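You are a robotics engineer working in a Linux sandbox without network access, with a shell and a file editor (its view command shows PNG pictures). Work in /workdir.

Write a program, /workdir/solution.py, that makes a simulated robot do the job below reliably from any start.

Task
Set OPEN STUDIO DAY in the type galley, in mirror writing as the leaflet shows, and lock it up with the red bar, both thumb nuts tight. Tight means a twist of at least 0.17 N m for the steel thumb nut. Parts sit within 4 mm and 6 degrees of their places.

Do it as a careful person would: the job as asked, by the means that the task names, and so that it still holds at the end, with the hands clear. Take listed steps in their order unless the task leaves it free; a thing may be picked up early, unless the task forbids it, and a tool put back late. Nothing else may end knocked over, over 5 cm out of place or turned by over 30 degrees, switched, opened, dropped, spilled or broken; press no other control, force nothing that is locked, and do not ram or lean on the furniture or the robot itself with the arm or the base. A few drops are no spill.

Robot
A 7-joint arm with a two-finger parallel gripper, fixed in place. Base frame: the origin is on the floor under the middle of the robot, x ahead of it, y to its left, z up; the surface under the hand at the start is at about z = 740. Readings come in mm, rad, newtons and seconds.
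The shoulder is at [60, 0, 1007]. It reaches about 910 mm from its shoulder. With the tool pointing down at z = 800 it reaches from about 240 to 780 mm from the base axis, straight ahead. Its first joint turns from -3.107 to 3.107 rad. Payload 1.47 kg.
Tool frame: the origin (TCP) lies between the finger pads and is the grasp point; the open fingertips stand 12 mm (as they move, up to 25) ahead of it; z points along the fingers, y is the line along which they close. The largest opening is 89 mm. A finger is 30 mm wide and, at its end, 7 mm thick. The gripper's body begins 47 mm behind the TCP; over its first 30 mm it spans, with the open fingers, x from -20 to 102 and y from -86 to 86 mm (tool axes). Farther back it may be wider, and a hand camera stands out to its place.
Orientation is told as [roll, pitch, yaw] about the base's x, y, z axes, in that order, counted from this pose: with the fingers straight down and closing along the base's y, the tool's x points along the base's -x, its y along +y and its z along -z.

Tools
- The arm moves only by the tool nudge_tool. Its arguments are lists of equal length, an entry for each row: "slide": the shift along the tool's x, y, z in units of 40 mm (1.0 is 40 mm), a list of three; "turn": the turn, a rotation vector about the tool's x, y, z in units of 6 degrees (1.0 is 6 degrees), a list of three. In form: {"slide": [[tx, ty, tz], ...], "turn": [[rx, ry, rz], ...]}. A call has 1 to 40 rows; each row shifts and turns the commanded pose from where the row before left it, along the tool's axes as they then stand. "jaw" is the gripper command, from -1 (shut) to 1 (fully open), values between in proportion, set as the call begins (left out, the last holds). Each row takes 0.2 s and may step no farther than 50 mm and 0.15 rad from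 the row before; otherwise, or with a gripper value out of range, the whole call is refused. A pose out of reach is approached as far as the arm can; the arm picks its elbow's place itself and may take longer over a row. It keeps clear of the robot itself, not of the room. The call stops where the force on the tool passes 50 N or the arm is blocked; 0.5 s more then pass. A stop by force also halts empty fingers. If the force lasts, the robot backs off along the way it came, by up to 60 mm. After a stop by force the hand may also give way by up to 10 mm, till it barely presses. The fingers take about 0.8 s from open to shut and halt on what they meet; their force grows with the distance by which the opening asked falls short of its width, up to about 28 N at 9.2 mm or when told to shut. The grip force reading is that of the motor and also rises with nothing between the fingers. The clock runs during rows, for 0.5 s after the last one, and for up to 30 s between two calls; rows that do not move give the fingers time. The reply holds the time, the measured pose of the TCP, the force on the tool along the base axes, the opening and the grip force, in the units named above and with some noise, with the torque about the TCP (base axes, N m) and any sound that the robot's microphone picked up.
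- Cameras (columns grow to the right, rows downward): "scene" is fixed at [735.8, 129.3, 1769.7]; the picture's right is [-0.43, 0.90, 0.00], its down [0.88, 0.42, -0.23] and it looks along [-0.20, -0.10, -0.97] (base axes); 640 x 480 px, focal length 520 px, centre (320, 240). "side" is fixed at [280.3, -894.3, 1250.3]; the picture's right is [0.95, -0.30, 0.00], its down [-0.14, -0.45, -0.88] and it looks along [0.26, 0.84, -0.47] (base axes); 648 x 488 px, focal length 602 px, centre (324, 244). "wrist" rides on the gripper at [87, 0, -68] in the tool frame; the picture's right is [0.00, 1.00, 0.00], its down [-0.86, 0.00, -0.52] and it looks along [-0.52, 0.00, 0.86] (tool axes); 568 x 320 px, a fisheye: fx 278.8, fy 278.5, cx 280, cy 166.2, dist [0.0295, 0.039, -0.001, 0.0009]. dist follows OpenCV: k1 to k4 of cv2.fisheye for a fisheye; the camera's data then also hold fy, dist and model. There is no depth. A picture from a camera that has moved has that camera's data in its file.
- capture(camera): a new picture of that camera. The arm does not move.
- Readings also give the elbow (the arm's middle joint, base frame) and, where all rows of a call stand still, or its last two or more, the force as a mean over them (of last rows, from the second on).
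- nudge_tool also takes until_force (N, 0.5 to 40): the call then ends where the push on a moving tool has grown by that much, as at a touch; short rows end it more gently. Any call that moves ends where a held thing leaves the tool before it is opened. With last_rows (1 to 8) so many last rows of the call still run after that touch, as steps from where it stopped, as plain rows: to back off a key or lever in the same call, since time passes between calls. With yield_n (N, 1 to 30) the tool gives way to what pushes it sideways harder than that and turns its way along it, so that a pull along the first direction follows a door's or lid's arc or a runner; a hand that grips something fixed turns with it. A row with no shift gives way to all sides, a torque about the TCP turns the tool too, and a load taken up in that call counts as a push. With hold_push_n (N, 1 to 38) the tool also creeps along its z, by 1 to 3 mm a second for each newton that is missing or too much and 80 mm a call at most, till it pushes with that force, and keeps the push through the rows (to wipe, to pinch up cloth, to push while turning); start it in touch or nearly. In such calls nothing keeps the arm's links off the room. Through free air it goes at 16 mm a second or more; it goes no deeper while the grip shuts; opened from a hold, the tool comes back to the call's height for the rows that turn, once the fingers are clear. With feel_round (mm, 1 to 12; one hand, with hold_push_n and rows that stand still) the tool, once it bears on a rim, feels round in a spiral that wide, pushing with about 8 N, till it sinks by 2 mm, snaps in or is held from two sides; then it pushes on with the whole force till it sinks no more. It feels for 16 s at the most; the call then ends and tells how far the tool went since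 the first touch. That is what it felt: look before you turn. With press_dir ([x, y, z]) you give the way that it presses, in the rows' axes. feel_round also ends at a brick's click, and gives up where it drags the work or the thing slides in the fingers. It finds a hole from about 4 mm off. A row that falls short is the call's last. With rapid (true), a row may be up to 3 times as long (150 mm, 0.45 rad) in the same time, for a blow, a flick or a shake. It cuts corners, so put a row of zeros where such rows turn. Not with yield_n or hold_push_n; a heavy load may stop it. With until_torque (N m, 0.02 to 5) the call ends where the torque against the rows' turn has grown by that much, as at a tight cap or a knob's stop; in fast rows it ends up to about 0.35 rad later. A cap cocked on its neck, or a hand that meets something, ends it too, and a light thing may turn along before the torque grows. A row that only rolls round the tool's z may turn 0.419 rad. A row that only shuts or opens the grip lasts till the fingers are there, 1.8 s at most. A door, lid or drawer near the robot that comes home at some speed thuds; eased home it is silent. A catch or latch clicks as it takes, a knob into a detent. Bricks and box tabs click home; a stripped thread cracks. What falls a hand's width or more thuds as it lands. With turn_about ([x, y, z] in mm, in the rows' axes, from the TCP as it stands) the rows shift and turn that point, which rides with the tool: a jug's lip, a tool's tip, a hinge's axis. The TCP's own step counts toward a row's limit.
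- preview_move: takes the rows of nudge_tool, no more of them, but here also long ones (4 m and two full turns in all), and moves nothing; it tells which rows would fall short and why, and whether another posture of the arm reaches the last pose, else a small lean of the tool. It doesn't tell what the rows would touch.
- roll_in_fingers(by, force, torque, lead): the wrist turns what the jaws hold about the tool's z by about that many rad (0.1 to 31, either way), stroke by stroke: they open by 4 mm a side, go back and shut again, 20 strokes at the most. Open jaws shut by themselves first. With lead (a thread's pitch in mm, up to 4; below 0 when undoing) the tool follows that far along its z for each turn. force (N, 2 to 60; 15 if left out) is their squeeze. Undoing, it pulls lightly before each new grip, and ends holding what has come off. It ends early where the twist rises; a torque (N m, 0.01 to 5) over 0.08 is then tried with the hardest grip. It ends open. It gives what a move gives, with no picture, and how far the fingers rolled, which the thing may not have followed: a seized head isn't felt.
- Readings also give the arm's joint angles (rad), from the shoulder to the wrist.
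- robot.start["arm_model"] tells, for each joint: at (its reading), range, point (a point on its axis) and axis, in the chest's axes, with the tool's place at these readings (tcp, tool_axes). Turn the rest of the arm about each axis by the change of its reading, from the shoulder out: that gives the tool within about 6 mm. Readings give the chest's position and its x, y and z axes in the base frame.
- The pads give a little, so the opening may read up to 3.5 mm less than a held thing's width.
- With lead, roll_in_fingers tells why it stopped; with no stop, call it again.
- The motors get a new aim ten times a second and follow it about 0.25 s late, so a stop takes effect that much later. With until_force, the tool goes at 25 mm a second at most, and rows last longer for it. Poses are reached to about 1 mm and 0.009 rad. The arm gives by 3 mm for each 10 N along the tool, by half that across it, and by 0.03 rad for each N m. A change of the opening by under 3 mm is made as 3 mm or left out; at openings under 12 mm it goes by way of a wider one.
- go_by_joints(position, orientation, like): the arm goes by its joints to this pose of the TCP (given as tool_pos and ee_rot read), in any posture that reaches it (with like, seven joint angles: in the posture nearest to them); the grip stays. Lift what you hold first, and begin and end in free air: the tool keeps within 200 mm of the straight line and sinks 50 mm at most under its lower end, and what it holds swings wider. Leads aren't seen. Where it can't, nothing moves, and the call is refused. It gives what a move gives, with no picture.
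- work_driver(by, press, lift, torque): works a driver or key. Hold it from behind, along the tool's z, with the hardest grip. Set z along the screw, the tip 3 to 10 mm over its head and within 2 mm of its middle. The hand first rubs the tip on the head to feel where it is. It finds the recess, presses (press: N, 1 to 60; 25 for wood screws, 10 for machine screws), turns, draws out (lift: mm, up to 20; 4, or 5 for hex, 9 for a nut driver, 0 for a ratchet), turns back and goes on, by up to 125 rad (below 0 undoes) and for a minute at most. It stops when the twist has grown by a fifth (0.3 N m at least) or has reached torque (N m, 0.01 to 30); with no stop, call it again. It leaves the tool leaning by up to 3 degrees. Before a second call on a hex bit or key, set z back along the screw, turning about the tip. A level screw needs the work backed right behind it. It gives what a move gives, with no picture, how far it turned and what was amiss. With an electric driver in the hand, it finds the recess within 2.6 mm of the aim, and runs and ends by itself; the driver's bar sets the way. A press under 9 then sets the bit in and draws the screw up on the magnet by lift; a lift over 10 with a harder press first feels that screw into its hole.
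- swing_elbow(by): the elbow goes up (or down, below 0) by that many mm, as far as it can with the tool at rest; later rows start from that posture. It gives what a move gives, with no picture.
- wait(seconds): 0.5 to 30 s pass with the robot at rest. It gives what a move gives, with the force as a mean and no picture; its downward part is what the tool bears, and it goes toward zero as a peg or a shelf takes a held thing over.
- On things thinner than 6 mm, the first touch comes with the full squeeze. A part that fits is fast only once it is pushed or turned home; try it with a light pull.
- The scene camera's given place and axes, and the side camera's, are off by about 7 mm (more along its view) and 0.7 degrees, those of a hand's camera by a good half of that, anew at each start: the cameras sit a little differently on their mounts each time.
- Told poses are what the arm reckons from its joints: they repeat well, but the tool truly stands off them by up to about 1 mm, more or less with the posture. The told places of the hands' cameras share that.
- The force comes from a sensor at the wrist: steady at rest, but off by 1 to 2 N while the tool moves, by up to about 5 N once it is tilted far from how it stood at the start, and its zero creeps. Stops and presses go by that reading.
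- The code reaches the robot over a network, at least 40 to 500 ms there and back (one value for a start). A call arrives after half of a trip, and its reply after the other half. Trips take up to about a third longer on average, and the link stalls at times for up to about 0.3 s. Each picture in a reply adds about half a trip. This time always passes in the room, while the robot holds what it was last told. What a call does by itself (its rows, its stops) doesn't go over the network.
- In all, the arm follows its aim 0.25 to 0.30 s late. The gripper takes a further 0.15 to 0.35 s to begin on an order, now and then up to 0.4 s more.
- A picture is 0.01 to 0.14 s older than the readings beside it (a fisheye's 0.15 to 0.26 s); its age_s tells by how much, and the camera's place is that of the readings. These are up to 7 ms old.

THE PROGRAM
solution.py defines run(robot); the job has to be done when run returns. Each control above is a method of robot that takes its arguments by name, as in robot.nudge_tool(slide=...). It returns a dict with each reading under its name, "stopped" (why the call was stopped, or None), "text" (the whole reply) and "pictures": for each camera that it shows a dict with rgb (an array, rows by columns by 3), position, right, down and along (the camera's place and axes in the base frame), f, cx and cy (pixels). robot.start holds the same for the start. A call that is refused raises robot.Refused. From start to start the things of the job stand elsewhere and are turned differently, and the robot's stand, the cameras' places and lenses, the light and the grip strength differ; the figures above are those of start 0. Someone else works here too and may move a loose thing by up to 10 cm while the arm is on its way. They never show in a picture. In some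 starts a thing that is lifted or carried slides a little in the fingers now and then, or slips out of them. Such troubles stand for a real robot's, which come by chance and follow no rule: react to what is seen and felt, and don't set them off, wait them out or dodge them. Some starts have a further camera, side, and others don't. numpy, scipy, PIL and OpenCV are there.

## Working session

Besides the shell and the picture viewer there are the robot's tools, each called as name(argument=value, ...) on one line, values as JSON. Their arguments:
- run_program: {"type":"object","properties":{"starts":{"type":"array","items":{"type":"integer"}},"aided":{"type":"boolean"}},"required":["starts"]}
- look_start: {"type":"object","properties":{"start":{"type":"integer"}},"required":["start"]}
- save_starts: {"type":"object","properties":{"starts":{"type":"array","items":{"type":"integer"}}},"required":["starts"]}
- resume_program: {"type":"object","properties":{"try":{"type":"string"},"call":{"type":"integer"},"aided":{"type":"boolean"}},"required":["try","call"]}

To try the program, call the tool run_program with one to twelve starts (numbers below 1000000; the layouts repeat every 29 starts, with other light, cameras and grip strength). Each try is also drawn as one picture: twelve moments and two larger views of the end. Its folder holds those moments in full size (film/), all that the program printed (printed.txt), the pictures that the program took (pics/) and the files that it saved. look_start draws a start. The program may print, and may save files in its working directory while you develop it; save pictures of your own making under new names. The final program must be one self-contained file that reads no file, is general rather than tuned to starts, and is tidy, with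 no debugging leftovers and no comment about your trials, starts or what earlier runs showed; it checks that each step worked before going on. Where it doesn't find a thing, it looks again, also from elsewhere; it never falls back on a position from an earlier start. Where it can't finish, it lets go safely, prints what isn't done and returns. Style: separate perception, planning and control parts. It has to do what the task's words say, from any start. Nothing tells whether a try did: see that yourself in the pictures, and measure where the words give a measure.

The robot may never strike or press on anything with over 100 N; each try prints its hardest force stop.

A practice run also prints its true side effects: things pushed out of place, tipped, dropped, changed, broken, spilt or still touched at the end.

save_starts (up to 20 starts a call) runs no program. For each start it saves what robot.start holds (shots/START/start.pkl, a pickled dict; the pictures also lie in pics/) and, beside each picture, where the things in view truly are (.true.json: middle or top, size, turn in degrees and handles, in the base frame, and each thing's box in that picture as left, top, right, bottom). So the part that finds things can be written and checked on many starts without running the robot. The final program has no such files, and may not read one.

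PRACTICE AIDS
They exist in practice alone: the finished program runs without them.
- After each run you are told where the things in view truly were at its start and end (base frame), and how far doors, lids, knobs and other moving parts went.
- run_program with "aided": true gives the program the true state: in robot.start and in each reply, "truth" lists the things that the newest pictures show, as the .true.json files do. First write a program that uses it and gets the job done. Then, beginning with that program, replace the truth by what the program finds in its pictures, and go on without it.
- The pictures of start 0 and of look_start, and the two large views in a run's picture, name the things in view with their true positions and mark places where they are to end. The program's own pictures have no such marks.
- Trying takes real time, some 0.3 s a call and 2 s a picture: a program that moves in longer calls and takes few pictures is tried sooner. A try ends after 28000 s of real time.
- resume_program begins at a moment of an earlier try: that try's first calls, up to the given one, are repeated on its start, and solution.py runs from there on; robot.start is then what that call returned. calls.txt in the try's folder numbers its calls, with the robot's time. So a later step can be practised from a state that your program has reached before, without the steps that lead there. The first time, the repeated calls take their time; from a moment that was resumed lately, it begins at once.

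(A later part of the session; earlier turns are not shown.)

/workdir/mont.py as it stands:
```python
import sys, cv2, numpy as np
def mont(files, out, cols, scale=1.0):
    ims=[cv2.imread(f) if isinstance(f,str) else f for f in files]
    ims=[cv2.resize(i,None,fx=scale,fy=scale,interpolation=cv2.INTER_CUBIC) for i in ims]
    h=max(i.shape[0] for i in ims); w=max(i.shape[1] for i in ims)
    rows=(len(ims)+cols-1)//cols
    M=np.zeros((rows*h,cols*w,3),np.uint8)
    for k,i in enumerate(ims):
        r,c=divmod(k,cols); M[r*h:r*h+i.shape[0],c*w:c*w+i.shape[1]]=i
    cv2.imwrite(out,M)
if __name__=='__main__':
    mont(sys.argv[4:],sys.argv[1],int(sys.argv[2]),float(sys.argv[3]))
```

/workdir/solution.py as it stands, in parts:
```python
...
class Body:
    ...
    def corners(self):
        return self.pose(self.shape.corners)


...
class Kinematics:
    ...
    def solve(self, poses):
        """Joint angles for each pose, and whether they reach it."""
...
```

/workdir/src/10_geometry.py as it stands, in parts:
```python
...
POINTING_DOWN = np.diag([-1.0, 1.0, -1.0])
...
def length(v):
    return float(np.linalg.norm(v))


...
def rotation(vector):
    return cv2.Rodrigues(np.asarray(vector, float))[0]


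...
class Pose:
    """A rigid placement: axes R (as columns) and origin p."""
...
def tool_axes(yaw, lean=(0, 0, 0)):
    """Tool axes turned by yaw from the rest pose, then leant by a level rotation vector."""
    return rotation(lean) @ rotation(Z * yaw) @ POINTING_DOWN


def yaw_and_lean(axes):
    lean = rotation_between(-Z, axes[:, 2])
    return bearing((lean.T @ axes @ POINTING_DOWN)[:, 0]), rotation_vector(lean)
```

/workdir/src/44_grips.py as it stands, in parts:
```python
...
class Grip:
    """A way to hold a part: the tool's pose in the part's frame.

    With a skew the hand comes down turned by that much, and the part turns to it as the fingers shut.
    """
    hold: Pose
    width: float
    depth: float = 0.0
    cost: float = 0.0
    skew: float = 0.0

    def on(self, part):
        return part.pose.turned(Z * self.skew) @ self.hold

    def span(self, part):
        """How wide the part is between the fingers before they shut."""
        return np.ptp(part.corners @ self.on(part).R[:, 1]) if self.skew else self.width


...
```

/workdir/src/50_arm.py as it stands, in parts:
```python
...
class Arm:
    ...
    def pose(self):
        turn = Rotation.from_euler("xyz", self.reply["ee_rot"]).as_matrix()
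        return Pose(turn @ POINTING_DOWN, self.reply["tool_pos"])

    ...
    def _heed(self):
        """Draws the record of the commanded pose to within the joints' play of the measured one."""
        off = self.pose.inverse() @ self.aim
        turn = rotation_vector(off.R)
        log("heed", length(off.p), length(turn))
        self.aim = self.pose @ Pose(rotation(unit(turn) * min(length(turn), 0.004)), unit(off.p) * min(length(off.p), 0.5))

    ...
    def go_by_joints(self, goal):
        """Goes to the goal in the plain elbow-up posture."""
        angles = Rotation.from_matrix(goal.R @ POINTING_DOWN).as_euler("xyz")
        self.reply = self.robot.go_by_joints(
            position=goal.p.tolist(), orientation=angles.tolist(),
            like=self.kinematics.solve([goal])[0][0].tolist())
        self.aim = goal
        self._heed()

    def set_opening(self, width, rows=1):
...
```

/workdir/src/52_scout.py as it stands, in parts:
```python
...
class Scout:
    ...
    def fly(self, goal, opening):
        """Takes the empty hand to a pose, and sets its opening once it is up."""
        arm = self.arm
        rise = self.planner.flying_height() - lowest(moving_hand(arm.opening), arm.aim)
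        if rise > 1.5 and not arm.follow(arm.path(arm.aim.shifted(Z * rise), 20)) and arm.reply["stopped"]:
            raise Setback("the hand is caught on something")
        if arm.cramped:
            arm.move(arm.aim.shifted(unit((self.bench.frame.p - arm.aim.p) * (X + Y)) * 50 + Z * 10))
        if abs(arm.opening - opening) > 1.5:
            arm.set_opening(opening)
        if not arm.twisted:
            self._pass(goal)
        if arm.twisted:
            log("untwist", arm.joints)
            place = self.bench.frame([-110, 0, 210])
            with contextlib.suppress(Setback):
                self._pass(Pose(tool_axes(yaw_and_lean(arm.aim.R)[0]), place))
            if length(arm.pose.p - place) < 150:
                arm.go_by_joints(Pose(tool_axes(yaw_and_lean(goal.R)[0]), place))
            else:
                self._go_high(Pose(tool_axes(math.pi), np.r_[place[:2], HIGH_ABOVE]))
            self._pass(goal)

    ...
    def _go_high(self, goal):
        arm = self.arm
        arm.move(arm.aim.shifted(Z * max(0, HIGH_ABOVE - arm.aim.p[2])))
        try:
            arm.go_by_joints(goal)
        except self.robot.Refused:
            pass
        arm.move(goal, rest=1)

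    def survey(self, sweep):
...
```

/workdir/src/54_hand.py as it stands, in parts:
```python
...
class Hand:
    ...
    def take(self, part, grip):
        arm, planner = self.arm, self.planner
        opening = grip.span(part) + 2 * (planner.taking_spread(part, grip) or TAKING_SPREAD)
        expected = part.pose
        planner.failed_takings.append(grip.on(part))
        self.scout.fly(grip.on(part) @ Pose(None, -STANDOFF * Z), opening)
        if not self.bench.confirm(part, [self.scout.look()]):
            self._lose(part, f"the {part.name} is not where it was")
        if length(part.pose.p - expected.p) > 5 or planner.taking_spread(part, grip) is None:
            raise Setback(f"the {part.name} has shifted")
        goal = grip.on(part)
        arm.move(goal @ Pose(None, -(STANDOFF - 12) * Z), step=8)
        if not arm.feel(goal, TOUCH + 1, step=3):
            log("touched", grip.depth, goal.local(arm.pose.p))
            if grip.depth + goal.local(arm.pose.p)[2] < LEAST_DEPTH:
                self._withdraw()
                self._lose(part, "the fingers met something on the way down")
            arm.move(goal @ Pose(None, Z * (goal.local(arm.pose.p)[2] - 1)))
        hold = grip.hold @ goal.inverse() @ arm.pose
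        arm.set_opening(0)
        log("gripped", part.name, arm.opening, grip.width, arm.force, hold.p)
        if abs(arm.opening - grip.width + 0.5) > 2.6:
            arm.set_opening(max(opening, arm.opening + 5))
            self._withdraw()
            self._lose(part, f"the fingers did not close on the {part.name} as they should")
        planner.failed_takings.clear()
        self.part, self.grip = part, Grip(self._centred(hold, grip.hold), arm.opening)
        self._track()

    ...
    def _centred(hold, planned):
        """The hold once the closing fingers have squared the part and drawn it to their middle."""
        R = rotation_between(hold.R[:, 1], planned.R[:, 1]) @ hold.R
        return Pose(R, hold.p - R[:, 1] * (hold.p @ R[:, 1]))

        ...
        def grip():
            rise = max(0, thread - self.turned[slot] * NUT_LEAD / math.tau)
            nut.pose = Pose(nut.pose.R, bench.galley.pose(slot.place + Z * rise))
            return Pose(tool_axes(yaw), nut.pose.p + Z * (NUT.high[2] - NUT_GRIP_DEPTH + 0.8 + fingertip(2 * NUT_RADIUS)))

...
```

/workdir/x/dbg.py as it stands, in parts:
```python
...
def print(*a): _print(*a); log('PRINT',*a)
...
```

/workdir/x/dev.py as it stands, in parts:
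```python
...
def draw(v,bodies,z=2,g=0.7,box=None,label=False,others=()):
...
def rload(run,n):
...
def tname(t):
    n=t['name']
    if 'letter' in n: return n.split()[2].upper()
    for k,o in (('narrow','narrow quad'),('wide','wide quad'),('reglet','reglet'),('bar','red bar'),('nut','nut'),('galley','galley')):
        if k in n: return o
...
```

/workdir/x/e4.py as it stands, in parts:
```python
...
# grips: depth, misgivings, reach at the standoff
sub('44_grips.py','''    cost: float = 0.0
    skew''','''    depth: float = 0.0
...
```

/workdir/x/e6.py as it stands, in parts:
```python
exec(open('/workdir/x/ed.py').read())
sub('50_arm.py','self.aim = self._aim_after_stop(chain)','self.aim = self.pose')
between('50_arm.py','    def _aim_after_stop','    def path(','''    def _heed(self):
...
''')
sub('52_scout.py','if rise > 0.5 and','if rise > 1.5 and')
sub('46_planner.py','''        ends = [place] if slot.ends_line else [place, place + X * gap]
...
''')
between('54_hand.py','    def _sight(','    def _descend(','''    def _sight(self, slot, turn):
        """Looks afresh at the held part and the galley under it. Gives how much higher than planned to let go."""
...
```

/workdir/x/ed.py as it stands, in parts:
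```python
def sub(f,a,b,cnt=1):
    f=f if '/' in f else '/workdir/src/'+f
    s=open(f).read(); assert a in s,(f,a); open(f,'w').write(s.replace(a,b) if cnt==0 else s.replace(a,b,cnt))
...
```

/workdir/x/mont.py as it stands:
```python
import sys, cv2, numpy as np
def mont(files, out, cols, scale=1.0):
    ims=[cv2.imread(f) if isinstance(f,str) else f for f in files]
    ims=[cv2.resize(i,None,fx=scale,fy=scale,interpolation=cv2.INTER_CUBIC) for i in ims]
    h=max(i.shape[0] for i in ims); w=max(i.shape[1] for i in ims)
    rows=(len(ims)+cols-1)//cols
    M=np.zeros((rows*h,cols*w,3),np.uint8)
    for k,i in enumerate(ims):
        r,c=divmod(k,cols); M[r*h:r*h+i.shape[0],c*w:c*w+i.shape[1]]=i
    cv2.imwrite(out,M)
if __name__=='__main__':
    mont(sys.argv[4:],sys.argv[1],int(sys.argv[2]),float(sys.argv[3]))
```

```bash
cd /workdir && cat x/dev.py x/dbg.py x/sum.sh x/mkres.py x/b2.py x/ed.py; grep -n "rearrange\|gripped\|touched" runs/025_start45/log.txt | tail -40; cat runs/025_start45/printed.txt | tail -40
```

```text
import sys,pickle,time,glob,os
for f in sorted(glob.glob('/workdir/src/*.py')): exec(compile(open(f).read(),f,'exec'))
from mont import mont
def log(*a): pass
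np.set_printoptions(precision=2,suppress=True,linewidth=200)
def toolpose(o): return Pose(Rotation.from_euler('xyz',o['ee_rot']).as_matrix()@POINTING_DOWN,o['tool_pos'])
def load(k):
    S=pickle.load(open(f'/workdir/data/d{k}.pkl','rb')); st=pickle.load(open(f'/workdir/shots/{k}/start.pkl','rb'))
    cam=Camera(st['pictures']['wrist'],toolpose(st)); V=[]
    for s in S:
        if s['cam']=='wrist': v=View(cam,s['pic'],toolpose(s['o']),s['o']['gripper_width'] or -1.8); v.tag=s['tag']; v.truth=s['truth']; V.append(v)
    return cam,V,st
def bgr(v,g=0.7): return (255*(np.clip(v.colour[:,:,::-1],0,255)/255.)**g).astype('uint8')
def draw(v,bodies,z=2,g=0.7,box=None,label=False,others=()):
    im=cv2.resize(bgr(v,g),None,fx=z,fy=z,interpolation=cv2.INTER_CUBIC)
    for b in bodies:
        for u in v.project(b.pose(visible_edges(v,b,others)['point'])): cv2.circle(im,tuple(np.int32((u+.5)*z*8-4)),5,(255,0,255),-1,cv2.LINE_AA,3)
        if label: cv2.putText(im,b.name[:2],tuple(np.int32(np.clip(v.project(b.pose.p+20*Z)*z,-99,9999))),0,0.5,(0,255,255),1)
    if box is not None:
        u=np.int32(v.project(np.array(box[0],float))*z); h=int(box[1]*z)
        im=cv2.getRectSubPix(im,(2*h,2*h),(float(u[0]),float(u[1])))
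    return im
def rload(run,n):
    d=pickle.load(open(f'/workdir/runs/{run}/v{n:03d}.pkl','rb')); pic=dict(d['pic']); pic['rgb']=cv2.imdecode(pic['rgb'],1)
    tool=Pose(*d['tool']); cam=Camera(pic,tool); cam.balance=d['balance']; s=d['state']; cam.mount=Pose(*s['mount'])
    v=View(cam,pic,tool,d['opening']); v.truth=d['truth']; v.pic=pic
    B=Bench(); B.table=s['table']; B.frame=s['frame'] and Pose(*s['frame']); B.mats=[Body(BOARD,Pose(R,p)) for _,R,p in s['mats']]
    if s['galley']: B.galley=Body(GALLEY,Pose(*s['galley'][1:]))
    if s['leaflet']: B.leaflet=Body(LEAFLET,Pose(*s['leaflet'][1:]))
    B.parts=[Part(SHAPES[nm],Pose(R,p),[v],{},flat,None if k is None else SLOTS[k]) for nm,R,p,flat,k in s['parts']]
    return v,B
def inhand(v,B): return min(B.parts,key=lambda p:length(p.pose.p-v.tool.p))
def tname(t):
    n=t['name']
    if 'letter' in n: return n.split()[2].upper()
    for k,o in (('narrow','narrow quad'),('wide','wide quad'),('reglet','reglet'),('bar','red bar'),('nut','nut'),('galley','galley')):
        if k in n: return o
def cmp(v,B,only=None):
    G=B.galley.pose
    for t in v.truth or []:
        nm=tname(t); c=np.array(t['centre'])
        if nm=='galley': print('  galley',G.p+8*Z-c,np.degrees(bearing(G.R[:,0])),t['yaw']); continue
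        P=[p for p in B.parts if p.name==nm]
        if not P: continue
        p=min(P,key=lambda p:length(p.pose.p-c))
        if only is None or only(p): print('  ',nm,'est',G.local(p.pose.p),'true',G.local(c),'tilt',t['tilt'],'yaw',t['yaw'])
def rviews(run,ns):
    out=[rload(run,n) for n in ns]; cam=out[-1][0].camera
    for v,_ in out: v.camera=cam
    return [v for v,_ in out],out[-1][1]
def rplanner(run,n):
    v,B=rload(run,n); k=int(run.split('start')[1])%29
    st=pickle.load(open(f'/workdir/shots/{k}/start.pkl','rb'))
    return v,B,Planner(B,Kinematics(st),v.camera)


# ---- development only
import pickle, time, traceback
np.set_printoptions(precision=2,suppress=True,linewidth=220)
def _f(x):
    if isinstance(x,(float,np.floating)): return f'{x:.3f}' if abs(x)<0.2 else f'{x:.2f}'
    if isinstance(x,np.ndarray): return '['+' '.join(_f(float(v)) for v in x.ravel())+']'
    if isinstance(x,(tuple,list)): return '('+' '.join(_f(v) for v in x)+')'
    return 'TOUCH' if 'force on the tool changed' in str(x) else str(x)[:70]
_L=open('log.txt','w'); _C=open('moves.txt','w'); _S=dict(n=0,job=None,calls=0,t=time.time())
def log(*a):
    j=_S['job']; _L.write(f"{_S['calls']} {j.arm.reply['clock'] if j else 0:.0f} "+' '.join(_f(x) for x in a)+'\n'); _L.flush()
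_print=print
def print(*a): _print(*a); log('PRINT',*a)
class _Robot:
    def __init__(s,r): s.r=r; s.start=r.start; s.Refused=r.Refused; s.last=None
    def __getattr__(s,n):
        def f(**k):
            _S['calls']+=1
            try: o=getattr(s.r,n)(**k)
            except s.Refused as e: _S['calls']-=1; log('REFUSED',n,str(e)[:70],str(e)[70:140]); raise
            if n=='capture': s.last=o
            else:
                j=_S['job']; g=j and j.bench.galley
                _C.write(f"{_S['calls']} {o['clock']:.0f} R{time.time()-_S['t']:.0f} {n[:5]} {_f(np.array(o['tool_pos']))} g{_f(g.pose.local(o['tool_pos'])) if g else ''} r{_f(np.array(o['ee_rot']))} f{_f(np.array(o['force']))} t{_f(np.array(o['wrist_torque']))} w{o['gripper_width']} j{_f(np.array(o['joint angles']))} n{len(k.get('slide',[]))} {[q for q in o if q.startswith('stopped in')] or ''}\n"); _C.flush()
            if o.get('stopped') and 'force on the tool changed' not in o['stopped']: log('STOP',n,o['stopped'][:70],o['stopped'][70:140],o['stopped'][140:])
            for key in o:
                if key not in _KEYS and not key.startswith(('joints allow','stopped in row')): log('KEY',key,o[key])
            return o
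        return f
_KEYS={'stopped','clock','tool_pos','ee_rot','force','mean force','wrist_torque','gripper_width','grip_force','joint angles','elbow','chest position','chest axes','fingers rolled','strokes','text','pictures','truth','taken'}
def _state():
    j=_S['job']; B=j.bench; t=lambda b:(b.name,b.pose.R,b.pose.p)
    return dict(parts=[(*t(p),p.flat,SLOTS.index(p.slot) if p.slot else None) for p in B.parts],galley=B.galley and t(B.galley),leaflet=B.leaflet and t(B.leaflet),mats=[t(m) for m in B.mats],
        table=B.table,frame=B.frame and (B.frame.R,B.frame.p),mount=(j.scout.camera.mount.R,j.scout.camera.mount.p),calls=_S['calls'])
_look=Scout.look
def look(s):
    v=_look(s); o=s.robot.last; _S['n']+=1; pic=dict(o['pictures']['wrist']); pic['rgb']=cv2.imencode('.png',pic['rgb'])[1]
    pickle.dump(dict(pic=pic,tool=(v.tool.R,v.tool.p),opening=v.opening,balance=s.camera.balance,truth=o.get('truth'),state=_state()),open(f"v{_S['n']:03d}.pkl",'wb')); log('view',_S['n']); return v
Scout.look=look
_work=Job.work
def work(s):
    B=s.bench; log('SURVEY table',B.table,'mount',s.scout.camera.mount.p,'missing',dict(B.missing),'real',time.time()-_S['t'])
    _work(s)
    log('END',[(p.name[:2],B.offset(p)[0][:2]) for p in B.set_parts],[p.name for p in B.parts if not p.slot])
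Job.work=work
_init=Job.__init__
def init(s,r): _init(s,r); _S['job']=s
Job.__init__=init
_run=run
def run(robot):
    try: _run(_Robot(robot))
    except Exception: log('CRASH'); _L.write(traceback.format_exc()); _L.flush(); _print(traceback.format_exc()[-600:])
    log('DONE real',time.time()-_S['t'],'cpu',time.process_time())
# summary of a batch: per start survey line, setbacks, end offsets
for d in /workdir/runs/$1_start*; do echo "## $(basename $d) $(grep -h 'survey support' $d/log.txt | awk '{printf "%s/%s ",$5,$6}') $(grep -h SURVEY $d/log.txt | sed -E 's/.*(missing .*) real.*/\1/') $(grep -h DONE $d/log.txt | cut -d' ' -f1,2,5,7)"; grep -h "rearrange\|CRASH\|REFUSED" $d/log.txt | awk '{printf "%s:%s%s ",$1,$5,($NF=="True"?"":"~")}'; echo; done
# usage: mkres.py run view body.py  -> x/extra.py : restores the job's state and runs body(job)
import sys,pickle,base64,zlib,cv2,numpy as np
run,n,body=sys.argv[1],int(sys.argv[2]),sys.argv[3]
d=pickle.load(open(f'/workdir/runs/{run}/v{n:03d}.pkl','rb')); k=int(run.split('start')[1])%29
st=pickle.load(open(f'/workdir/shots/{k}/start.pkl','rb'))
pic=dict(d['pic']); pic['rgb']=None
blob=dict(state=d['state'],balance=d['balance'],pic=pic,start={q:st[q] for q in ('arm_model','chest axes','chest position')})
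open('/workdir/x/extra.py','w').write(f'''
import base64,zlib
_B=pickle.loads(zlib.decompress(base64.b64decode({base64.b64encode(zlib.compress(pickle.dumps(blob)))!r})))
def _restore(robot):
    r=_Robot(robot); r.start=dict(robot.start); r.start.update(_B['start'])
    pic=dict(_B['pic']); pic['rgb']=np.full((320,568,3),99,np.uint8); r.start['pictures']=dict(wrist=pic)
    j=Job(r); s=_B['state']; B=j.bench; cam=j.scout.camera; cam.balance=_B['balance']; cam.mount=Pose(*s['mount'])
    B.table=s['table']; B.frame=Pose(*s['frame']); B.mats=[Body(BOARD,Pose(R,p)) for _,R,p in s['mats']]
    B.galley=Body(GALLEY,Pose(*s['galley'][1:])); B.leaflet=Body(LEAFLET,Pose(*s['leaflet'][1:]))
    B.parts=[Part(SHAPES[nm],Pose(R,p),[],{{}},flat,None if k is None else SLOTS[k],inspected=True) for nm,R,p,flat,k in s['parts']]
    for p in B.parts: p.readings={{p.name:Reading(p,1000,0.7,True)}}
    return j
def truths(j,word): return [t for t in j.robot.last.get('truth') or [] if word in t['name']]
{open(body).read()}
def run(robot):
    try: body(_restore(robot))
    except Exception: log('CRASH'); _L.write(traceback.format_exc()); _L.flush(); _print(traceback.format_exc()[-600:])
    log('DONE real',time.time()-_S['t'],'cpu',time.process_time())
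''')
def body(j):
    B=j.bench
    for p in B.parts:
        if p.slot: p.home=True
    j.work()
def sub(f,a,b,cnt=1):
    f=f if '/' in f else '/workdir/src/'+f
    s=open(f).read(); assert a in s,(f,a); open(f,'w').write(s.replace(a,b) if cnt==0 else s.replace(a,b,cnt))
def between(f,a,b,new):
    f=f if '/' in f else '/workdir/src/'+f
    s=open(f).read(); i=s.index(a); j=s.index(b,i) if b else len(s); open(f,'w').write(s[:i]+new+s[j:])
30:31 72 gripped O 39.90 40.00 [-0.100 -0.35 0.23] [2.93 0.23 20.96]
47:49 101 gripped P 39.90 40.00 [-0.030 0.000 0.080] [-5.85 -0.55 21.86]
69:71 142 gripped E 39.90 40.00 [-0.100 -0.27 0.59] [-7.85 -0.41 20.66]
88:89 172 gripped N 39.90 40.00 [-0.060 0.090 0.43] [-3.20 -0.071 21.36]
108:107 199 gripped narrow quad 39.90 40.00 [0.22 0.140 0.43] [0.89 0.054 -23.41]
129:125 228 gripped reglet 12.90 12.50 [0.000 -0.060 0.25] [-0.162 0.073 22.41]
170:170 297 gripped S 39.90 40.00 [0.20 -0.050 0.62] [-5.41 0.91 24.06]
187:188 327 gripped T 39.90 40.00 [0.060 -0.060 0.64] [-6.04 0.26 24.26]
205:206 360 gripped U 39.90 40.00 [0.31 -0.24 0.47] [-4.16 -0.048 23.56]
227:225 394 == rearrange D [734.70 284.03 758.46] 0 False
231:232 407 gripped D 39.90 40.00 [0.060 -0.010 0.47] [11.78 -0.045 21.30]
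249:253 451 gripped D 39.90 40.00 [0.25 -0.050 0.71] [-4.48 -0.38 24.06]
272:272 486 == rearrange I [751.85 -471.26 747.14] 1 True
276:279 498 gripped I 43.20 40.00 [0.45 0.55 1.55] [25.06 0.21 -5.84]
302:301 546 == rearrange I [751.92 -472.10 747.14] 1 True
306:308 559 gripped I 43.20 40.00 [0.48 0.74 1.96] [-25.56 0.33 -7.56]
332:330 607 == rearrange I [751.93 -471.87 747.14] 1 True
336:337 620 gripped I 43.60 40.00 [0.84 0.70 1.76] [-25.16 0.20 -7.54]
362:359 668 == rearrange I [751.87 -471.91 747.14] 1 True
366:368 684 gripped I 43.20 40.00 [0.73 1.23 2.02] [-23.26 -0.40 -8.16]
392:390 734 == rearrange I [752.91 -471.42 747.14] 1 True
396:397 747 gripped I 43.60 40.00 [0.65 1.20 2.24] [-23.16 0.123 -9.31]
422:419 795 == rearrange I [752.41 -471.45 747.14] 1 True
426:428 810 gripped I 43.20 40.00 [0.79 1.03 2.54] [-24.16 0.68 -9.68]
452:450 859 == rearrange I [752.56 -470.89 747.14] 1 True
456:457 872 gripped I 44.60 40.00 [0.46 0.47 2.14] [24.26 0.20 -10.07]
Setback: the fingers did not close on the I as they should.
Setback: the fingers did not close on the I as they should.
Setback: the fingers did not close on the I as they should.
Setback: the fingers did not close on the I as they should.
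Setback: the fingers did not close on the I as they should.
Setback: the fingers did not close on the I as they should.
Setback: the fingers did not close on the I as they should.
Setback: it found no way there; nothing moved.
Not done: the I of line 3 is not set; the O of line 3 is not set; the reglet of line 4 is not set; the D of line 5 is not set; the A of line 5 is not set; the Y of line 5 is not set; the wide quad of line 5 is not set; the red bar of line 6 is not set; the nut of line 7 is not set; the nut of line 7 is not set; the S of line 3 is 14 mm off its place; the T of line 3 is 14 mm off its place; the U of line 3 is 14 mm off its place; the D of line 3 is 13 mm off its place.
```

```bash
cd /workdir && sed -n 268,310p runs/025_start45/log.txt | cut -c1-200; sed -n '/^27[2-9] /p;/^28[0-3] /p' runs/025_start45/moves.txt | cut -c1-230; cat src/40_kinematics.py src/42_clearance.py
```

```text
270 482 view 54
271 486 heed 0.68 0.004
272 486 view 55
272 486 == slot 10 I [751.85 -471.26 747.14] None
272 486 == rearrange I [751.85 -471.26 747.14] 1 True
275 492 heed 0.58 0.005
276 492 view 56
276 492 confirm I True 0.71 34.00 0.90 963.67 (0.195 0.007)
279 498 gripped I 43.20 40.00 [0.45 0.55 1.55] [25.06 0.21 -5.84]
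281 502 heed 0.49 0.005
281 502 PRINT Setback: the fingers did not close on the I as they should.
284 506 heed 1.07 0.005
285 506 view 57
286 510 heed 0.89 0.003
286 510 untwist [0.187 1.06 -0.94 1.44 0.81 0.43 1.63]
287 513 heed 0.85 0.005
288 516 heed 0.64 0.002
289 519 heed 0.41 0.005
290 519 view 58
291 524 heed 0.35 0.004
292 524 view 59
292 524 confirm O True 0.71 318.50 0.68 4959.22 (0.129 0.004)
292 524 confirm D True 0.66 296.00 0.56 4965.85 (0.060 0.001)
293 529 heed 0.43 0.005
294 529 view 60
295 532 heed 0.76 0.006
295 532 untwist [-1.25 1.20 0.93 1.17 -0.76 0.52 -1.75]
296 536 heed 1.10 0.006
297 538 heed 0.72 0.003
298 542 heed 1.02 0.006
299 542 view 61
300 546 heed 0.70 0.001
301 546 view 62
301 546 == slot 10 I [751.92 -472.10 747.14] None
301 546 == rearrange I [751.92 -472.10 747.14] 1 True
304 553 heed 0.53 0.005
305 553 view 63
305 553 confirm I True 0.73 34.00 0.90 961.21 (0.51 0.004)
308 559 gripped I 43.20 40.00 [0.48 0.74 1.96] [-25.56 0.33 -7.56]
310 562 heed 0.65 0.003
310 562 PRINT Setback: the fingers did not close on the I as they should.
313 566 heed 0.44 0.002
314 566 view 64
273 490 R841 nudge [706.20 -438.50 830.70] g[334.76 78.72 84.56] r[0.001 0.35 2.55] f[0.50 0.40 0.80] t[-0.030 0.110 -0.020] w56.1 j[-0.43 1.08 -0.34 0.93 0.38 0.83 -0.159] n1 
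274 491 R842 nudge [721.10 -462.60 817.60] g[358.92 93.52 71.46] r[0.004 0.69 2.90] f[0.70 0.80 1.70] t[-0.030 0.24 -0.080] w56.1 j[-0.65 1.04 0.040 1.14 0.62 0.38 -0.92] n6 
275 492 R842 nudge [720.50 -463.90 803.80] g[360.22 92.91 57.66] r[0.002 0.69 2.90] f[0.70 0.50 1.60] t[-0.010 0.24 -0.060] w56.1 j[-0.66 1.07 0.051 1.13 0.62 0.36 -0.93] n2 
277 494 R844 nudge [728.00 -465.70 795.20] g[362.05 100.41 49.06] r[0.002 0.69 2.90] f[0.50 0.60 1.70] t[-0.020 0.23 -0.050] w56.1 j[-0.65 1.12 0.040 1.06 0.61 0.38 -0.91] n2 
278 497 R846 nudge [746.20 -470.20 772.20] g[366.62 118.59 26.06] r[0.005 0.70 2.90] f[0.40 0.60 1.50] t[-0.020 0.20 -0.060] w56.1 j[-0.63 1.27 0.017 0.86 0.58 0.42 -0.85] n12 
279 498 R848 nudge [746.20 -470.10 772.30] g[366.52 118.59 26.16] r[0.005 0.70 2.90] f[0.50 0.50 1.60] t[-0.010 0.22 -0.060] w43.2 j[-0.63 1.27 0.017 0.86 0.58 0.42 -0.85] n1 
280 500 R849 nudge [746.20 -470.10 772.20] g[366.52 118.59 26.06] r[0.005 0.70 2.90] f[0.50 0.60 1.50] t[-0.030 0.21 -0.070] w56.1 j[-0.63 1.27 0.017 0.86 0.58 0.41 -0.85] n1 
281 502 R850 nudge [720.40 -463.10 804.30] g[359.42 92.82 58.16] r[0.005 0.70 2.90] f[0.70 0.60 1.70] t[-0.010 0.25 -0.070] w56.1 j[-0.66 1.06 0.061 1.14 0.62 0.35 -0.93] n6 
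282 503 R850 nudge [720.90 -463.50 817.70] g[359.82 93.31 71.56] r[0.005 0.70 2.90] f[0.80 0.60 1.70] t[-0.010 0.25 -0.070] w56.1 j[-0.66 1.04 0.051 1.14 0.61 0.37 -0.92] n1 
283 504 R851 nudge [720.90 -463.40 817.60] g[359.72 93.32 71.46] r[0.005 0.70 2.90] f[0.70 0.70 1.50] t[-0.030 0.23 -0.080] w20.1 j[-0.66 1.04 0.051 1.14 0.61 0.37 -0.92] n1 
# =============================================================================
# Planning: the arm
# =============================================================================


class Kinematics:
    """Joint angles for tool poses, with the elbow held at its highest."""

    ELBOW_SWING, ELBOW, ELBOW_RANGE = 2, 3, (0.7, 3.02)

    def __init__(self, start):
        model = start["arm_model"]
        chest = Pose(np.array(start["chest axes"]).T, start["chest position"])
        self.rest = np.array(model["at"])
        self.limits = np.array(model["range"])
        self.points = chest(model["point"])
        self.axes = unit(np.array(model["axis"]) @ chest.R.T)
        self.tool = chest @ Pose(np.array(model["tool_axes"]).T, model["tcp"])
        self.shoulder = self.points[0]

    def forward(self, q):
        """Tool axes and places, and the joints' axes and places, for rows of joint angles."""
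        R, p = np.tile(np.eye(3), (len(q), 1, 1)), np.zeros((len(q), 3))
        axes, points = [], []
        for axis, point, angle in zip(self.axes, self.points, (q - self.rest).T):
            axes.append(R @ axis)
            points.append(R @ point + p)
            R = R @ Rotation.from_rotvec(np.outer(angle, axis)).as_matrix()
            p = points[-1] - R @ point
        return R @ self.tool.R, R @ self.tool.p + p, np.stack(axes, 1), np.stack(points, 1)

    def solve(self, poses):
        """Joint angles for each pose, and whether they reach it."""
        goal_R = np.array([pose.R for pose in poses])
        goal_p = np.array([pose.p for pose in poses])
        q = np.tile([0.0, 0.3, 0.0, 1.8, 0.0, 1.0, 0.0], (len(poses), 1))
        q[:, 0] = [bearing(pose.p - 200 * pose.R[:, 2] - self.shoulder) for pose in poses]
        q[:, 6] = [wrap(base + math.pi - yaw_and_lean(R)[0]) for base, R in zip(q[:, 0], goal_R)]
        for _ in range(25):
            R, p, axes, points = self.forward(q)
            turn = Rotation.from_matrix(goal_R @ R.transpose(0, 2, 1)).as_rotvec()
            error = np.hstack([(goal_p - p) / 300, turn])
            if np.abs(error).max() < 1e-3:
                break
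            J = np.concatenate([np.cross(axes, p[:, None] - points) / 300, axes], 2)
            J[:, self.ELBOW_SWING] = 0
            gain = np.linalg.solve(J.transpose(0, 2, 1) @ J + 1e-4 * np.eye(6), error[..., None])
            step = (J @ gain)[..., 0]
            q += step / np.maximum(1, np.abs(step).max(1, keepdims=True) / 0.4)
        q[:, 6] = wrap(q[:, 6])
        return q, np.abs(error).max(1) < 3e-3

    def strain(self, poses):
        """How awkward each pose is for the arm: 0 is easy, infinite is out of the question."""
        q, reached = self.solve(poses)
        elbow, forearm, wrist, roll = q[:, self.ELBOW], np.abs(q[:, 4]), q[:, 5], np.abs(q[:, 6])
        possible = (reached & (elbow == np.clip(elbow, *self.ELBOW_RANGE)) & (forearm < 2.2) & (wrist < 2.8)
                    & (wrist > 0.1 + 0.2 * np.minimum(forearm, 1.0)) & (np.abs(q[:, 1]) < 1.7) & (roll < 3.0))
        cost = (2.0 * np.maximum(0, 1.0 - elbow) + 3.0 * np.maximum(0, 0.5 - wrist)
                + 2.5 * np.maximum(0, roll - 2.6) + 0.5 * np.maximum(0, forearm - 1.0))
        return np.where(possible, cost, np.inf)

    def path(self, start, goal, step, roll=None):
        """Poses along the straight way to the goal, turning the way that the last joint allows."""
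        (yaw, lean), (goal_yaw, goal_lean) = yaw_and_lean(start.R), yaw_and_lean(goal.R)
        turn = wrap(goal_yaw - yaw)
        swing = wrap(bearing(goal.p - self.shoulder) - bearing(start.p - self.shoulder))
        if abs(turn - swing) > 0.05:
            first, last = self.solve([start, goal])[0][:, 6]
            first = first if roll is None else roll + wrap(first - roll)
            last = first + swing - turn + wrap(last - first - swing + turn)
            if abs(last) > math.pi + 0.1:
                turn += math.copysign(math.tau, last)
        count = math.ceil(max(length(goal.p - start.p) / step, (abs(turn) + length(goal_lean - lean)) / 0.14, 1))
        return [Pose(tool_axes(yaw + turn * t, lean + (goal_lean - lean) * t), start.p + (goal.p - start.p) * t)
                for t in np.arange(1, count + 1) / count]


# =============================================================================
# Planning: clearance
# =============================================================================

AMPLE = 12.0


def boxes(bodies):
    """The axes, centres and half sizes of all the bodies' solids."""
    solids = [(body.pose, solid) for body in bodies for solid in body.shape.solids]
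    return (np.array([pose.R for pose, _ in solids]),
            np.array([pose((solid.low + solid.high) / 2) for pose, solid in solids]),
            np.array([(solid.high - solid.low) / 2 for _, solid in solids]))


def box_gaps(axes, offset, half, other_half):
    """The widest gap along any separating axis; axes and offset give each other box in its partner's frame."""
    own, other = np.broadcast_to(np.eye(3), axes.shape), axes.transpose(0, 2, 1)
    ways = np.hstack([own, other, unit(np.cross(own[:, :, None], other[:, None])).reshape(-1, 9, 3)])
    gaps = (np.abs(ways @ offset[..., None]) - np.abs(ways) @ half[..., None]
            - np.abs(ways @ axes) @ other_half[..., None])
    return gaps.max((1, 2))


def clearance(rig, poses, obstacles):
    """For each pose, the least gap between the obstacles and the bodies that ride on it."""
    least = np.full(len(poses), AMPLE)
    if not obstacles or not poses:
        return least
    (R, centre, half), (fixed_R, fixed_centre, fixed_half) = boxes(rig), boxes(obstacles)
    turns, places = np.array([pose.R for pose in poses]), np.array([pose.p for pose in poses])
    R, centre = turns[:, None] @ R, centre @ turns.transpose(0, 2, 1) + places[:, None]
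    extent, fixed_extent = dot(np.abs(R), half[:, None]), dot(np.abs(fixed_R), fixed_half[:, None])
    near = np.abs(centre[:, :, None] - fixed_centre) < extent[:, :, None] + fixed_extent + AMPLE
    n, m, k = np.nonzero(near.all(-1))
    inward = R[n, m].transpose(0, 2, 1)
    offset = dot(inward, (fixed_centre[k] - centre[n, m])[:, None])
    np.minimum.at(least, n, box_gaps(inward @ fixed_R[k], offset, half[m], fixed_half[k]))
    return least


def room_round(points, bodies):
    """How far each point is from the nearest of some bodies."""
    gaps = [np.maximum(body.shape.low - local, local - body.shape.high) for body in bodies for local in [body.pose.local(points)]]
    return np.linalg.norm(np.maximum(gaps, 0), axis=-1).min(0)


def lowest(rig, pose):
    """The height of the lowest point of the bodies that ride on a pose."""
    R, centre, half = boxes(rig)
    return np.min(pose(centre)[:, 2] - dot(np.abs(pose.R[2] @ R), half))


def bare_hand(opening=0.0, spread=0.0):
    return [Body(hand(opening, spread), Pose())]


def moving_hand(widest):
    """The room that the hand takes at any opening up to the widest."""
    return bare_hand(17, max(0, widest - 17) / 2)
```

```bash
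cd /workdir && cat > x/c1.py <<'EOF'
exec(open('/workdir/x/dev.py').read())
run='025_start45'
ims=[]
for n in (56,63,57):
    v,B=rload(run,n)
    I=[p for p in B.parts if p.name=='I']
    t=[t for t in v.truth if tname(t)=='I']
    print(n,t, I and (I[0].pose.p,I[0].pose.R))
    print(' tool',v.tool.p,v.tool.R)
    ims.append(draw(v,I,z=2,box=([751.9,-471.3,747],110)))
cv2.imwrite('/workdir/x/o.png',np.hstack(ims))
EOF
python3 x/c1.py; cat src/25_things.py | sed -n 1,175p
```

```text
56 [{'name': 'wood letter i sort', 'centre': [751.0, -472.0, 747.0], 'size': [14.0, 40.0, 23.0], 'yaw': -73.0, 'tilt': 90, 'foot_top_z': [740.0, 754.0]}] (array([ 751.85, -471.26,  747.14]), array([[ 0.  , -0.48,  0.88],
       [-0.  , -0.88, -0.48],
       [ 1.  , -0.  ,  0.  ]]))
 tool [ 720.5 -463.9  803.8] [[ 0.75 -0.24  0.62]
 [-0.18 -0.97 -0.16]
 [ 0.64  0.   -0.77]]
63 [{'name': 'wood letter i sort', 'centre': [752.0, -472.0, 747.0], 'size': [14.0, 40.0, 23.0], 'yaw': -28.0, 'tilt': 90, 'foot_top_z': [740.0, 754.0]}] (array([ 751.92, -472.1 ,  747.14]), array([[ 0.  ,  0.48,  0.88],
       [-0.  ,  0.88, -0.48],
       [-1.  , -0.  ,  0.  ]]))
 tool [ 718.5 -464.2  804.7] [[ 0.74 -0.24  0.63]
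 [-0.19 -0.97 -0.15]
 [ 0.64 -0.   -0.76]]
57 [{'name': 'wood letter i sort', 'centre': [752.0, -472.0, 747.0], 'size': [14.0, 40.0, 23.0], 'yaw': -28.0, 'tilt': 90, 'foot_top_z': [740.0, 754.0]}] []
 tool [ 689.3 -428.2  883. ] [[ 0.72 -0.56  0.4 ]
 [-0.49 -0.83 -0.27]
 [ 0.48  0.   -0.88]]
# =============================================================================
# The things of the job
# =============================================================================

LETTER_LENGTH, LETTER_HEIGHT, RELIEF_DEPTH = 40.0, 23.0, 3.0
LETTER_WIDTHS = {"O": 31.9, "P": 26.6, "E": 24.1, "N": 33.0, "S": 28.0, "T": 25.7, "U": 29.0,
                 "D": 30.0, "I": 14.0, "A": 33.9, "Y": 30.7}

# The mirrored faces as outlines of corners (x, y), or (x, y, radius) where they are rounded.
GLYPHS = {
    "O": [[(13.8, -17.8, 10.4), (13.8, 17.8, 10.4), (-13.8, 17.8, 10.4), (-13.8, -17.8, 10.4)],
          [(7.5, 11.4, 4), (7.5, -11.4, 4), (-7.5, -11.4, 4), (-7.5, 11.4, 4)]],
    "P": [[(11.3, -17.8), (11.3, 17.8), (-11.3, 17.8, 10.4), (-11.3, -5, 10.4), (5, -5), (5, -17.8)],
          [(5, 11.4), (5, 1.3), (-5, 1.3, 4), (-5, 11.4, 4)]],
    "E": [[(10, -17.8), (10, 17.8), (-10, 17.8), (-10, 11.4), (3.7, 11.4), (3.7, 3.2), (-6.3, 3.2),
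           (-6.3, -3.2), (3.7, -3.2), (3.7, -11.4), (-10, -11.4), (-10, -17.8)]],
    "N": [[(14.3, -17.8), (14.3, 17.8), (7, 17.8), (-7.8, -6.2), (-7.8, 17.8), (-14.3, 17.8),
           (-14.3, -17.8), (-7, -17.8), (7.8, 6.2), (7.8, -17.8)]],
    "S": [[(11.9, -7.6), (5.6, -7.6), (5.6, -11.4, 3.7), (-5.6, -11.4, 4), (-5.6, -3.2, 4),
           (11.9, -3.2, 10.4), (11.9, 17.8, 10.4), (-11.9, 17.8, 10.1), (-11.9, 7.6), (-5.6, 7.6),
           (-5.6, 11.4, 3.7), (5.6, 11.4, 4), (5.6, 3.2, 4), (-11.9, 3.2, 10.4),
           (-11.9, -17.8, 10.4), (11.9, -17.8, 10.1)]],
    "T": [[(3.2, -17.8), (3.2, 11.4), (10.7, 11.4), (10.7, 17.8), (-10.7, 17.8), (-10.7, 11.4),
           (-3.2, 11.4), (-3.2, -17.8)]],
    "U": [[(12.5, -17.8, 10.4), (12.5, 17.8), (6.2, 17.8), (6.2, -11.4, 4), (-6.2, -11.4, 4),
           (-6.2, 17.8), (-12.5, 17.8), (-12.5, -17.8, 10.4)]],
    "D": [[(12.9, -17.8), (12.9, 17.8), (-12.9, 17.8, 10.4), (-12.9, -17.8, 10.4)],
          [(6.6, 11.4), (6.6, -11.4), (-6.6, -11.4, 4), (-6.6, 11.4, 4)]],
    "I": [[(3.7, -17.8), (3.7, 17.8), (-3.7, 17.8), (-3.7, -17.8)]],
    "A": [[(14.8, -17.8), (4.3, 17.8), (-4.3, 17.8), (-14.8, -17.8), (-8.5, -17.8), (-6.4, -10.7),
           (6.4, -10.7), (8.5, -17.8)], [(0, 10), (4.7, -5.2), (-4.7, -5.2)]],
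    "Y": [[(3.2, -17.8), (3.2, -2.9), (13.2, 17.8), (6.2, 17.8), (0, 4.2), (-6.2, 17.8),
           (-13.2, 17.8), (-3.2, -2.9), (-3.2, -17.8)]],
}

# The galley's frame lies on its bed: x to the right wall, y to the head wall.
BED_THICKNESS, WALL_HEIGHT, INNER_HALF_WIDTH, HEAD_WALL = 6.0, 12.0, 80.5, 83.0
STUD_X, STUD_Y, STUD_HEIGHT = 95.0, -74.0, 20.0
NUT_RADIUS, NUT_HEIGHT, NUT_HEAD = 12.4, 19.6, 10.8
NOMINAL_TABLE, MAT_THICKNESS = 740.0, 9.0
LEAFLET_LEAN = math.radians(60)


def outline(corners):
    points = []
    for i, (x, y, *radius) in enumerate(corners):
        if not radius:
            points.append((x, y))
            continue
        back, on = (unit(np.subtract(corners[j % len(corners)][:2], (x, y))) for j in (i - 1, i + 1))
        points += [(x, y) + radius[0] * (back * (1 - math.sin(turn)) + on * (1 - math.cos(turn)))
                   for turn in np.linspace(0, math.pi / 2, 7)]
    return np.array(points, float)


def letter(name):
    half = np.array([LETTER_WIDTHS[name], LETTER_LENGTH, LETTER_HEIGHT]) / 2
    face = Relief([outline(line) for line in GLYPHS[name]], half[2] - RELIEF_DEPTH, half[2])
    return Shape(name, [Block(-half, half - RELIEF_DEPTH * Z, WOOD), face])


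def block(name, size, material, spacing=4.0, bores=()):
    return Shape(name, [Block(np.divide(size, -2), np.divide(size, 2), material), *bores], spacing)


def thumb_nut():
    top = NUT_HEIGHT / 2
    solids = [Drum(0, 0, NUT_RADIUS, top - NUT_HEAD, top, STEEL), Drum(0, 0, 7.4, -top, top - NUT_HEAD, STEEL)]
    return Shape("nut", [*solids, Bore(0, 3.0, NUT_HEIGHT)], 2.5)


def type_galley():
    solids = [Block([-92.2, HEAD_WALL, 0], [92.2, 94.4, WALL_HEIGHT], BRASS),
              Block([-110, -94.1, -BED_THICKNESS], [110, 94.1, -0.6])]
    for side in (1, -1):
        solids += [Block([side * INNER_HALF_WIDTH, -62, 0], [side * 92.2, HEAD_WALL, WALL_HEIGHT], BRASS),
                   Drum(side * STUD_X, STUD_Y, 2.3, 0, STUD_HEIGHT)]
    return Shape("galley", solids, spacing=6.0)


def leaflet():
    """The card with its two rows of five pictures; its frame lies on the middle of its foot."""
    solids = [Block([-210, 0, -1], [210, 297, 0], PAPER)]
    solids += [Block([x - 30, y - 25, 0], [x + 30, y + 25, 0.1], PRINT)
               for x in np.linspace(-161, 161, 5) for y in (65, 195)]
    return Shape("leaflet", solids, spacing=10.0)


LETTERS = [letter(name) for name in GLYPHS]
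NARROW_QUAD = block("narrow quad", (42.0, LETTER_LENGTH, 15.5), BROWN)
WIDE_QUAD = block("wide quad", (63.1, LETTER_LENGTH, 15.5), BROWN)
REGLET = block("reglet", (157.9, 12.5, 15.5), BROWN)
BAR = block("red bar", (213.8, 20.0, 13.6), RED, 5.0, [Bore(x, 3.45, 13.6) for x in (STUD_X, -STUD_X)])
NUT, GALLEY, LEAFLET = thumb_nut(), type_galley(), leaflet()
BOARD = block("mat", (279.4, 309.2, MAT_THICKNESS), MAT, spacing=14.0)
SHAPES = {shape.name: shape for shape in (*LETTERS, NARROW_QUAD, WIDE_QUAD, REGLET, BAR, NUT)}

# The forme from the head down; each line runs from the right wall to the left one.
FORME = [[*"OPEN", "narrow quad"], ["reglet"], [*"STUDIO"], ["reglet"], [*"DAY", "wide quad"]]


@dataclass(eq=False)
class Slot:
    """Where a part is to end: its middle in the galley's frame, and the line that it belongs to."""
    shape: Shape
    place: np.ndarray
    line: int
    ends_line: bool = True


def slots():
    """All places, in the order of the leaflet."""
    back = HEAD_WALL
    for line, names in enumerate(FORME):
        shapes = [SHAPES[name] for name in names]
        right = sum(shape.size[0] for shape in shapes) / 2
        for shape in shapes:
            yield Slot(shape, [right, back, 0] + shape.size * [-0.5, -0.5, 0.5], line, shape is shapes[-1])
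            right -= shape.size[0]
        back -= shapes[0].size[1]
    yield Slot(BAR, np.array([0, STUD_Y, BAR.high[2]]), len(FORME))
    for x in (STUD_X, -STUD_X):
        yield Slot(NUT, np.array([x, STUD_Y, BAR.size[2] + NUT.high[2]]), len(FORME) + 1)


SLOTS = list(slots())
STOCK = [slot.shape.name for slot in SLOTS]


def symmetries(shape):
    """The half turns that leave a part looking the same, the null turn first."""
    turns = [np.eye(3), np.diag([-1.0, -1, 1]), np.diag([1.0, -1, -1]), np.diag([-1.0, 1, -1])]
    if shape in LETTERS:
        return turns[:2] if shape.name in "OSNI" else turns[:1]
    return turns[:2] if shape is NUT else turns


FULL_OPENING, FINGER_HALF_WIDTH = 89.0, 15.5


def fingertip(opening):
    """How far the fingertips stand ahead of the TCP; the fingers swing on 55 mm links."""
    return math.sqrt(55 ** 2 - (opening / 2 - 8.5) ** 2) - 29.7


def finger_blocks(opening, profile, spread=0.0):
    """Mirrored blocks from rows of half width, reach outward, and front and back behind the tip."""
    tip, inner = fingertip(opening), opening / 2
    return [Block([-across, side * inner, tip - back], [across, side * (inner + spread + out), tip - front], DARK)
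            for across, out, front, back in profile for side in (1, -1)]


def fingers(opening):
    """The fingers as the hand's camera sees them."""
    profile = [(16.3, 6.8, 3.5, 38), (14, 4, 1, 38), (8.1, 13.8, 12.3, 50), (19, 16, 42, 100), (19, 32, 54, 100)]
    return Shape("fingers", finger_blocks(opening, profile))


def finger_marks(opening):
    """The fingertips' outer edges, by which the camera is tied to the tool."""
    marks = Shape("finger marks", finger_blocks(opening, [(16.3, 6.8, 3.5, 38)]), spacing=1.2)
    x, y, z = marks.edges["point"].T
    outer = (x > 16) & (np.abs(y) > opening / 2 + 2.5) & (z > fingertip(opening) - 22)
    marks.edges = marks.edges[outer & (marks.edges["margin"] == 0)]
    return marks


def hand(opening=0.0, spread=0.0):
    """The room that the hand takes while each finger moves between an opening and `spread` farther out."""
    profile = [(15.5, 7.2, 0, 20), (15.5, 14.2, 7, 46), (22, 28, 42, 80), (22, 46, 52, 80)]
    housing = [Block([-23, -48, -80], [43, 48, -44]), Block([-45, -58, -230], [45, 58, -74]),
               Block([-68, -28, -138], [-35, 28, -77]), Block([40, -25, -98], [107, 25, -44])]
    return Shape("hand", finger_blocks(opening, profile, spread) + housing)
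```

View /workdir/x/o.png

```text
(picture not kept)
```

```bash
cd /workdir && cat > x/e1.py <<'EOF'
exec(open('/workdir/x/ed.py').read())
sub('54_hand.py','''        if abs(arm.opening - grip.width + 0.5) > 2.6:
''','''        if not grip.width - 3.1 < arm.opening < grip.span(part) + 2.1:
''')
sub('54_hand.py','''        self.part, self.grip = part, Grip(self._centred(hold, grip.hold), arm.opening)
''','''        skew = np.interp(arm.opening, [grip.width, grip.span(part)], [0, grip.skew])
        hold = Pose(rotation(part.pose.R[2] * skew)) @ self._centred(hold, grip.hold)
        self.part, self.grip = part, Grip(hold, arm.opening)
''')
sub('50_arm.py','''        """Goes to the goal in the plain elbow-up posture."""
        angles = Rotation.from_matrix(goal.R @ POINTING_DOWN).as_euler("xyz")
        self.reply = self.robot.go_by_joints(
            position=goal.p.tolist(), orientation=angles.tolist(),
            like=self.kinematics.solve([goal])[0][0].tolist())
        self.aim = goal
        self._heed()
''','''        """Goes to the goal in the plain elbow-up posture. False if there is no such way."""
        angles = Rotation.from_matrix(goal.R @ POINTING_DOWN).as_euler("xyz")
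        try:
            self.reply = self.robot.go_by_joints(
                position=goal.p.tolist(), orientation=angles.tolist(),
                like=self.kinematics.solve([goal])[0][0].tolist())
        except self.robot.Refused:
            return False
        self.aim = goal
        self._heed()
        return True
''')
sub('52_scout.py','''            if length(arm.pose.p - place) < 150:
                arm.go_by_joints(Pose(tool_axes(yaw_and_lean(goal.R)[0]), place))
            else:
''','''            if length(arm.pose.p - place) > 150 or not arm.go_by_joints(Pose(tool_axes(yaw_and_lean(goal.R)[0]), place)):
''')
sub('52_scout.py','''        try:
            arm.go_by_joints(goal)
        except self.robot.Refused:
            pass
''','''        arm.go_by_joints(goal)
''')
sub('44_grips.py','''With a skew the hand comes down turned by that much, and the part turns to it as the fingers shut.''','''With a skew the hand comes down turned by that much; the part turns to it, or is held by two corners.''')
EOF
python3 x/e1.py && cat src/10_geometry.py && python3 x/mkres.py 025_start45 55 x/b2.py && bash build.sh x/extra.py && python3 -c "import ast;ast.parse(open('solution.py').read())" && sed -n 270,275p runs/025_start45/calls.txt | cut -c1-150
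```

```text
# =============================================================================
# Geometry
# =============================================================================

X, Y, Z = np.eye(3)
POINTING_DOWN = np.diag([-1.0, 1.0, -1.0])
QUARTER_TURNS = np.rint(Rotation.create_group("O").as_matrix())


def unit(v):
    v = np.asarray(v, float)
    return v / np.maximum(np.linalg.norm(v, axis=-1, keepdims=True), 1e-12)


def dot(a, b):
    return np.einsum("...i,...i->...", a, b)


def length(v):
    return float(np.linalg.norm(v))


def wrap(angle):
    return (angle + math.pi) % math.tau - math.pi


def rotation(vector):
    return cv2.Rodrigues(np.asarray(vector, float))[0]


def rotation_vector(matrix):
    return Rotation.from_matrix(matrix).as_rotvec()


def rotation_between(a, b):
    """The shortest rotation that takes direction a to direction b."""
    axis = np.cross(a, b)
    if length(axis) < 1e-9 and np.dot(a, b) < 0:
        return rotation(unit(np.cross(a, X if abs(a[0]) < 0.9 else Y)) * math.pi)
    return rotation(unit(axis) * math.atan2(length(axis), np.dot(a, b)))


def angle_between(a, b):
    return math.acos(np.clip(np.dot(unit(a), unit(b)), -1, 1))


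def bearing(v):
    return math.atan2(v[1], v[0])


def heading(angle):
    return np.array([math.cos(angle), math.sin(angle), 0.0])


class Pose:
    """A rigid placement: axes R (as columns) and origin p."""

    def __init__(self, R=None, p=(0, 0, 0)):
        self.R = np.eye(3) if R is None else np.array(R, float)
        self.p = np.array(p, float)

    def __matmul__(self, other):
        return Pose(self.R @ other.R, self.R @ other.p + self.p)

    def __call__(self, points):
        return np.asarray(points, float) @ self.R.T + self.p

    def inverse(self):
        return Pose(self.R.T, -self.R.T @ self.p)

    def local(self, points):
        return (np.asarray(points, float) - self.p) @ self.R

    def shifted(self, by):
        return Pose(self.R, self.p + by)

    def turned(self, vector, about=None):
        about = self.p if about is None else about
        turn = rotation(vector)
        return Pose(turn @ self.R, about + turn @ (self.p - about))

    def distance(self, other):
        """Separation from another pose, as (mm, rad)."""
        return length(self.p - other.p), length(rotation_vector(self.R.T @ other.R))

    def is_near(self, other, off=1.5, turned=0.01):
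        return bool(np.all(np.less(self.distance(other), (off, turned))))


def tool_axes(yaw, lean=(0, 0, 0)):
    """Tool axes turned by yaw from the rest pose, then leant by a level rotation vector."""
    return rotation(lean) @ rotation(Z * yaw) @ POINTING_DOWN


def yaw_and_lean(axes):
    lean = rotation_between(-Z, axes[:, 2])
    return bearing((lean.T @ axes @ POINTING_DOWN)[:, 0]), rotation_vector(lean)


270 481.7 s capture
271 486.0 s nudge_tool
272 486.1 s capture
273 489.5 s nudge_tool
274 491.3 s nudge_tool
275 492.4 s nudge_tool
```

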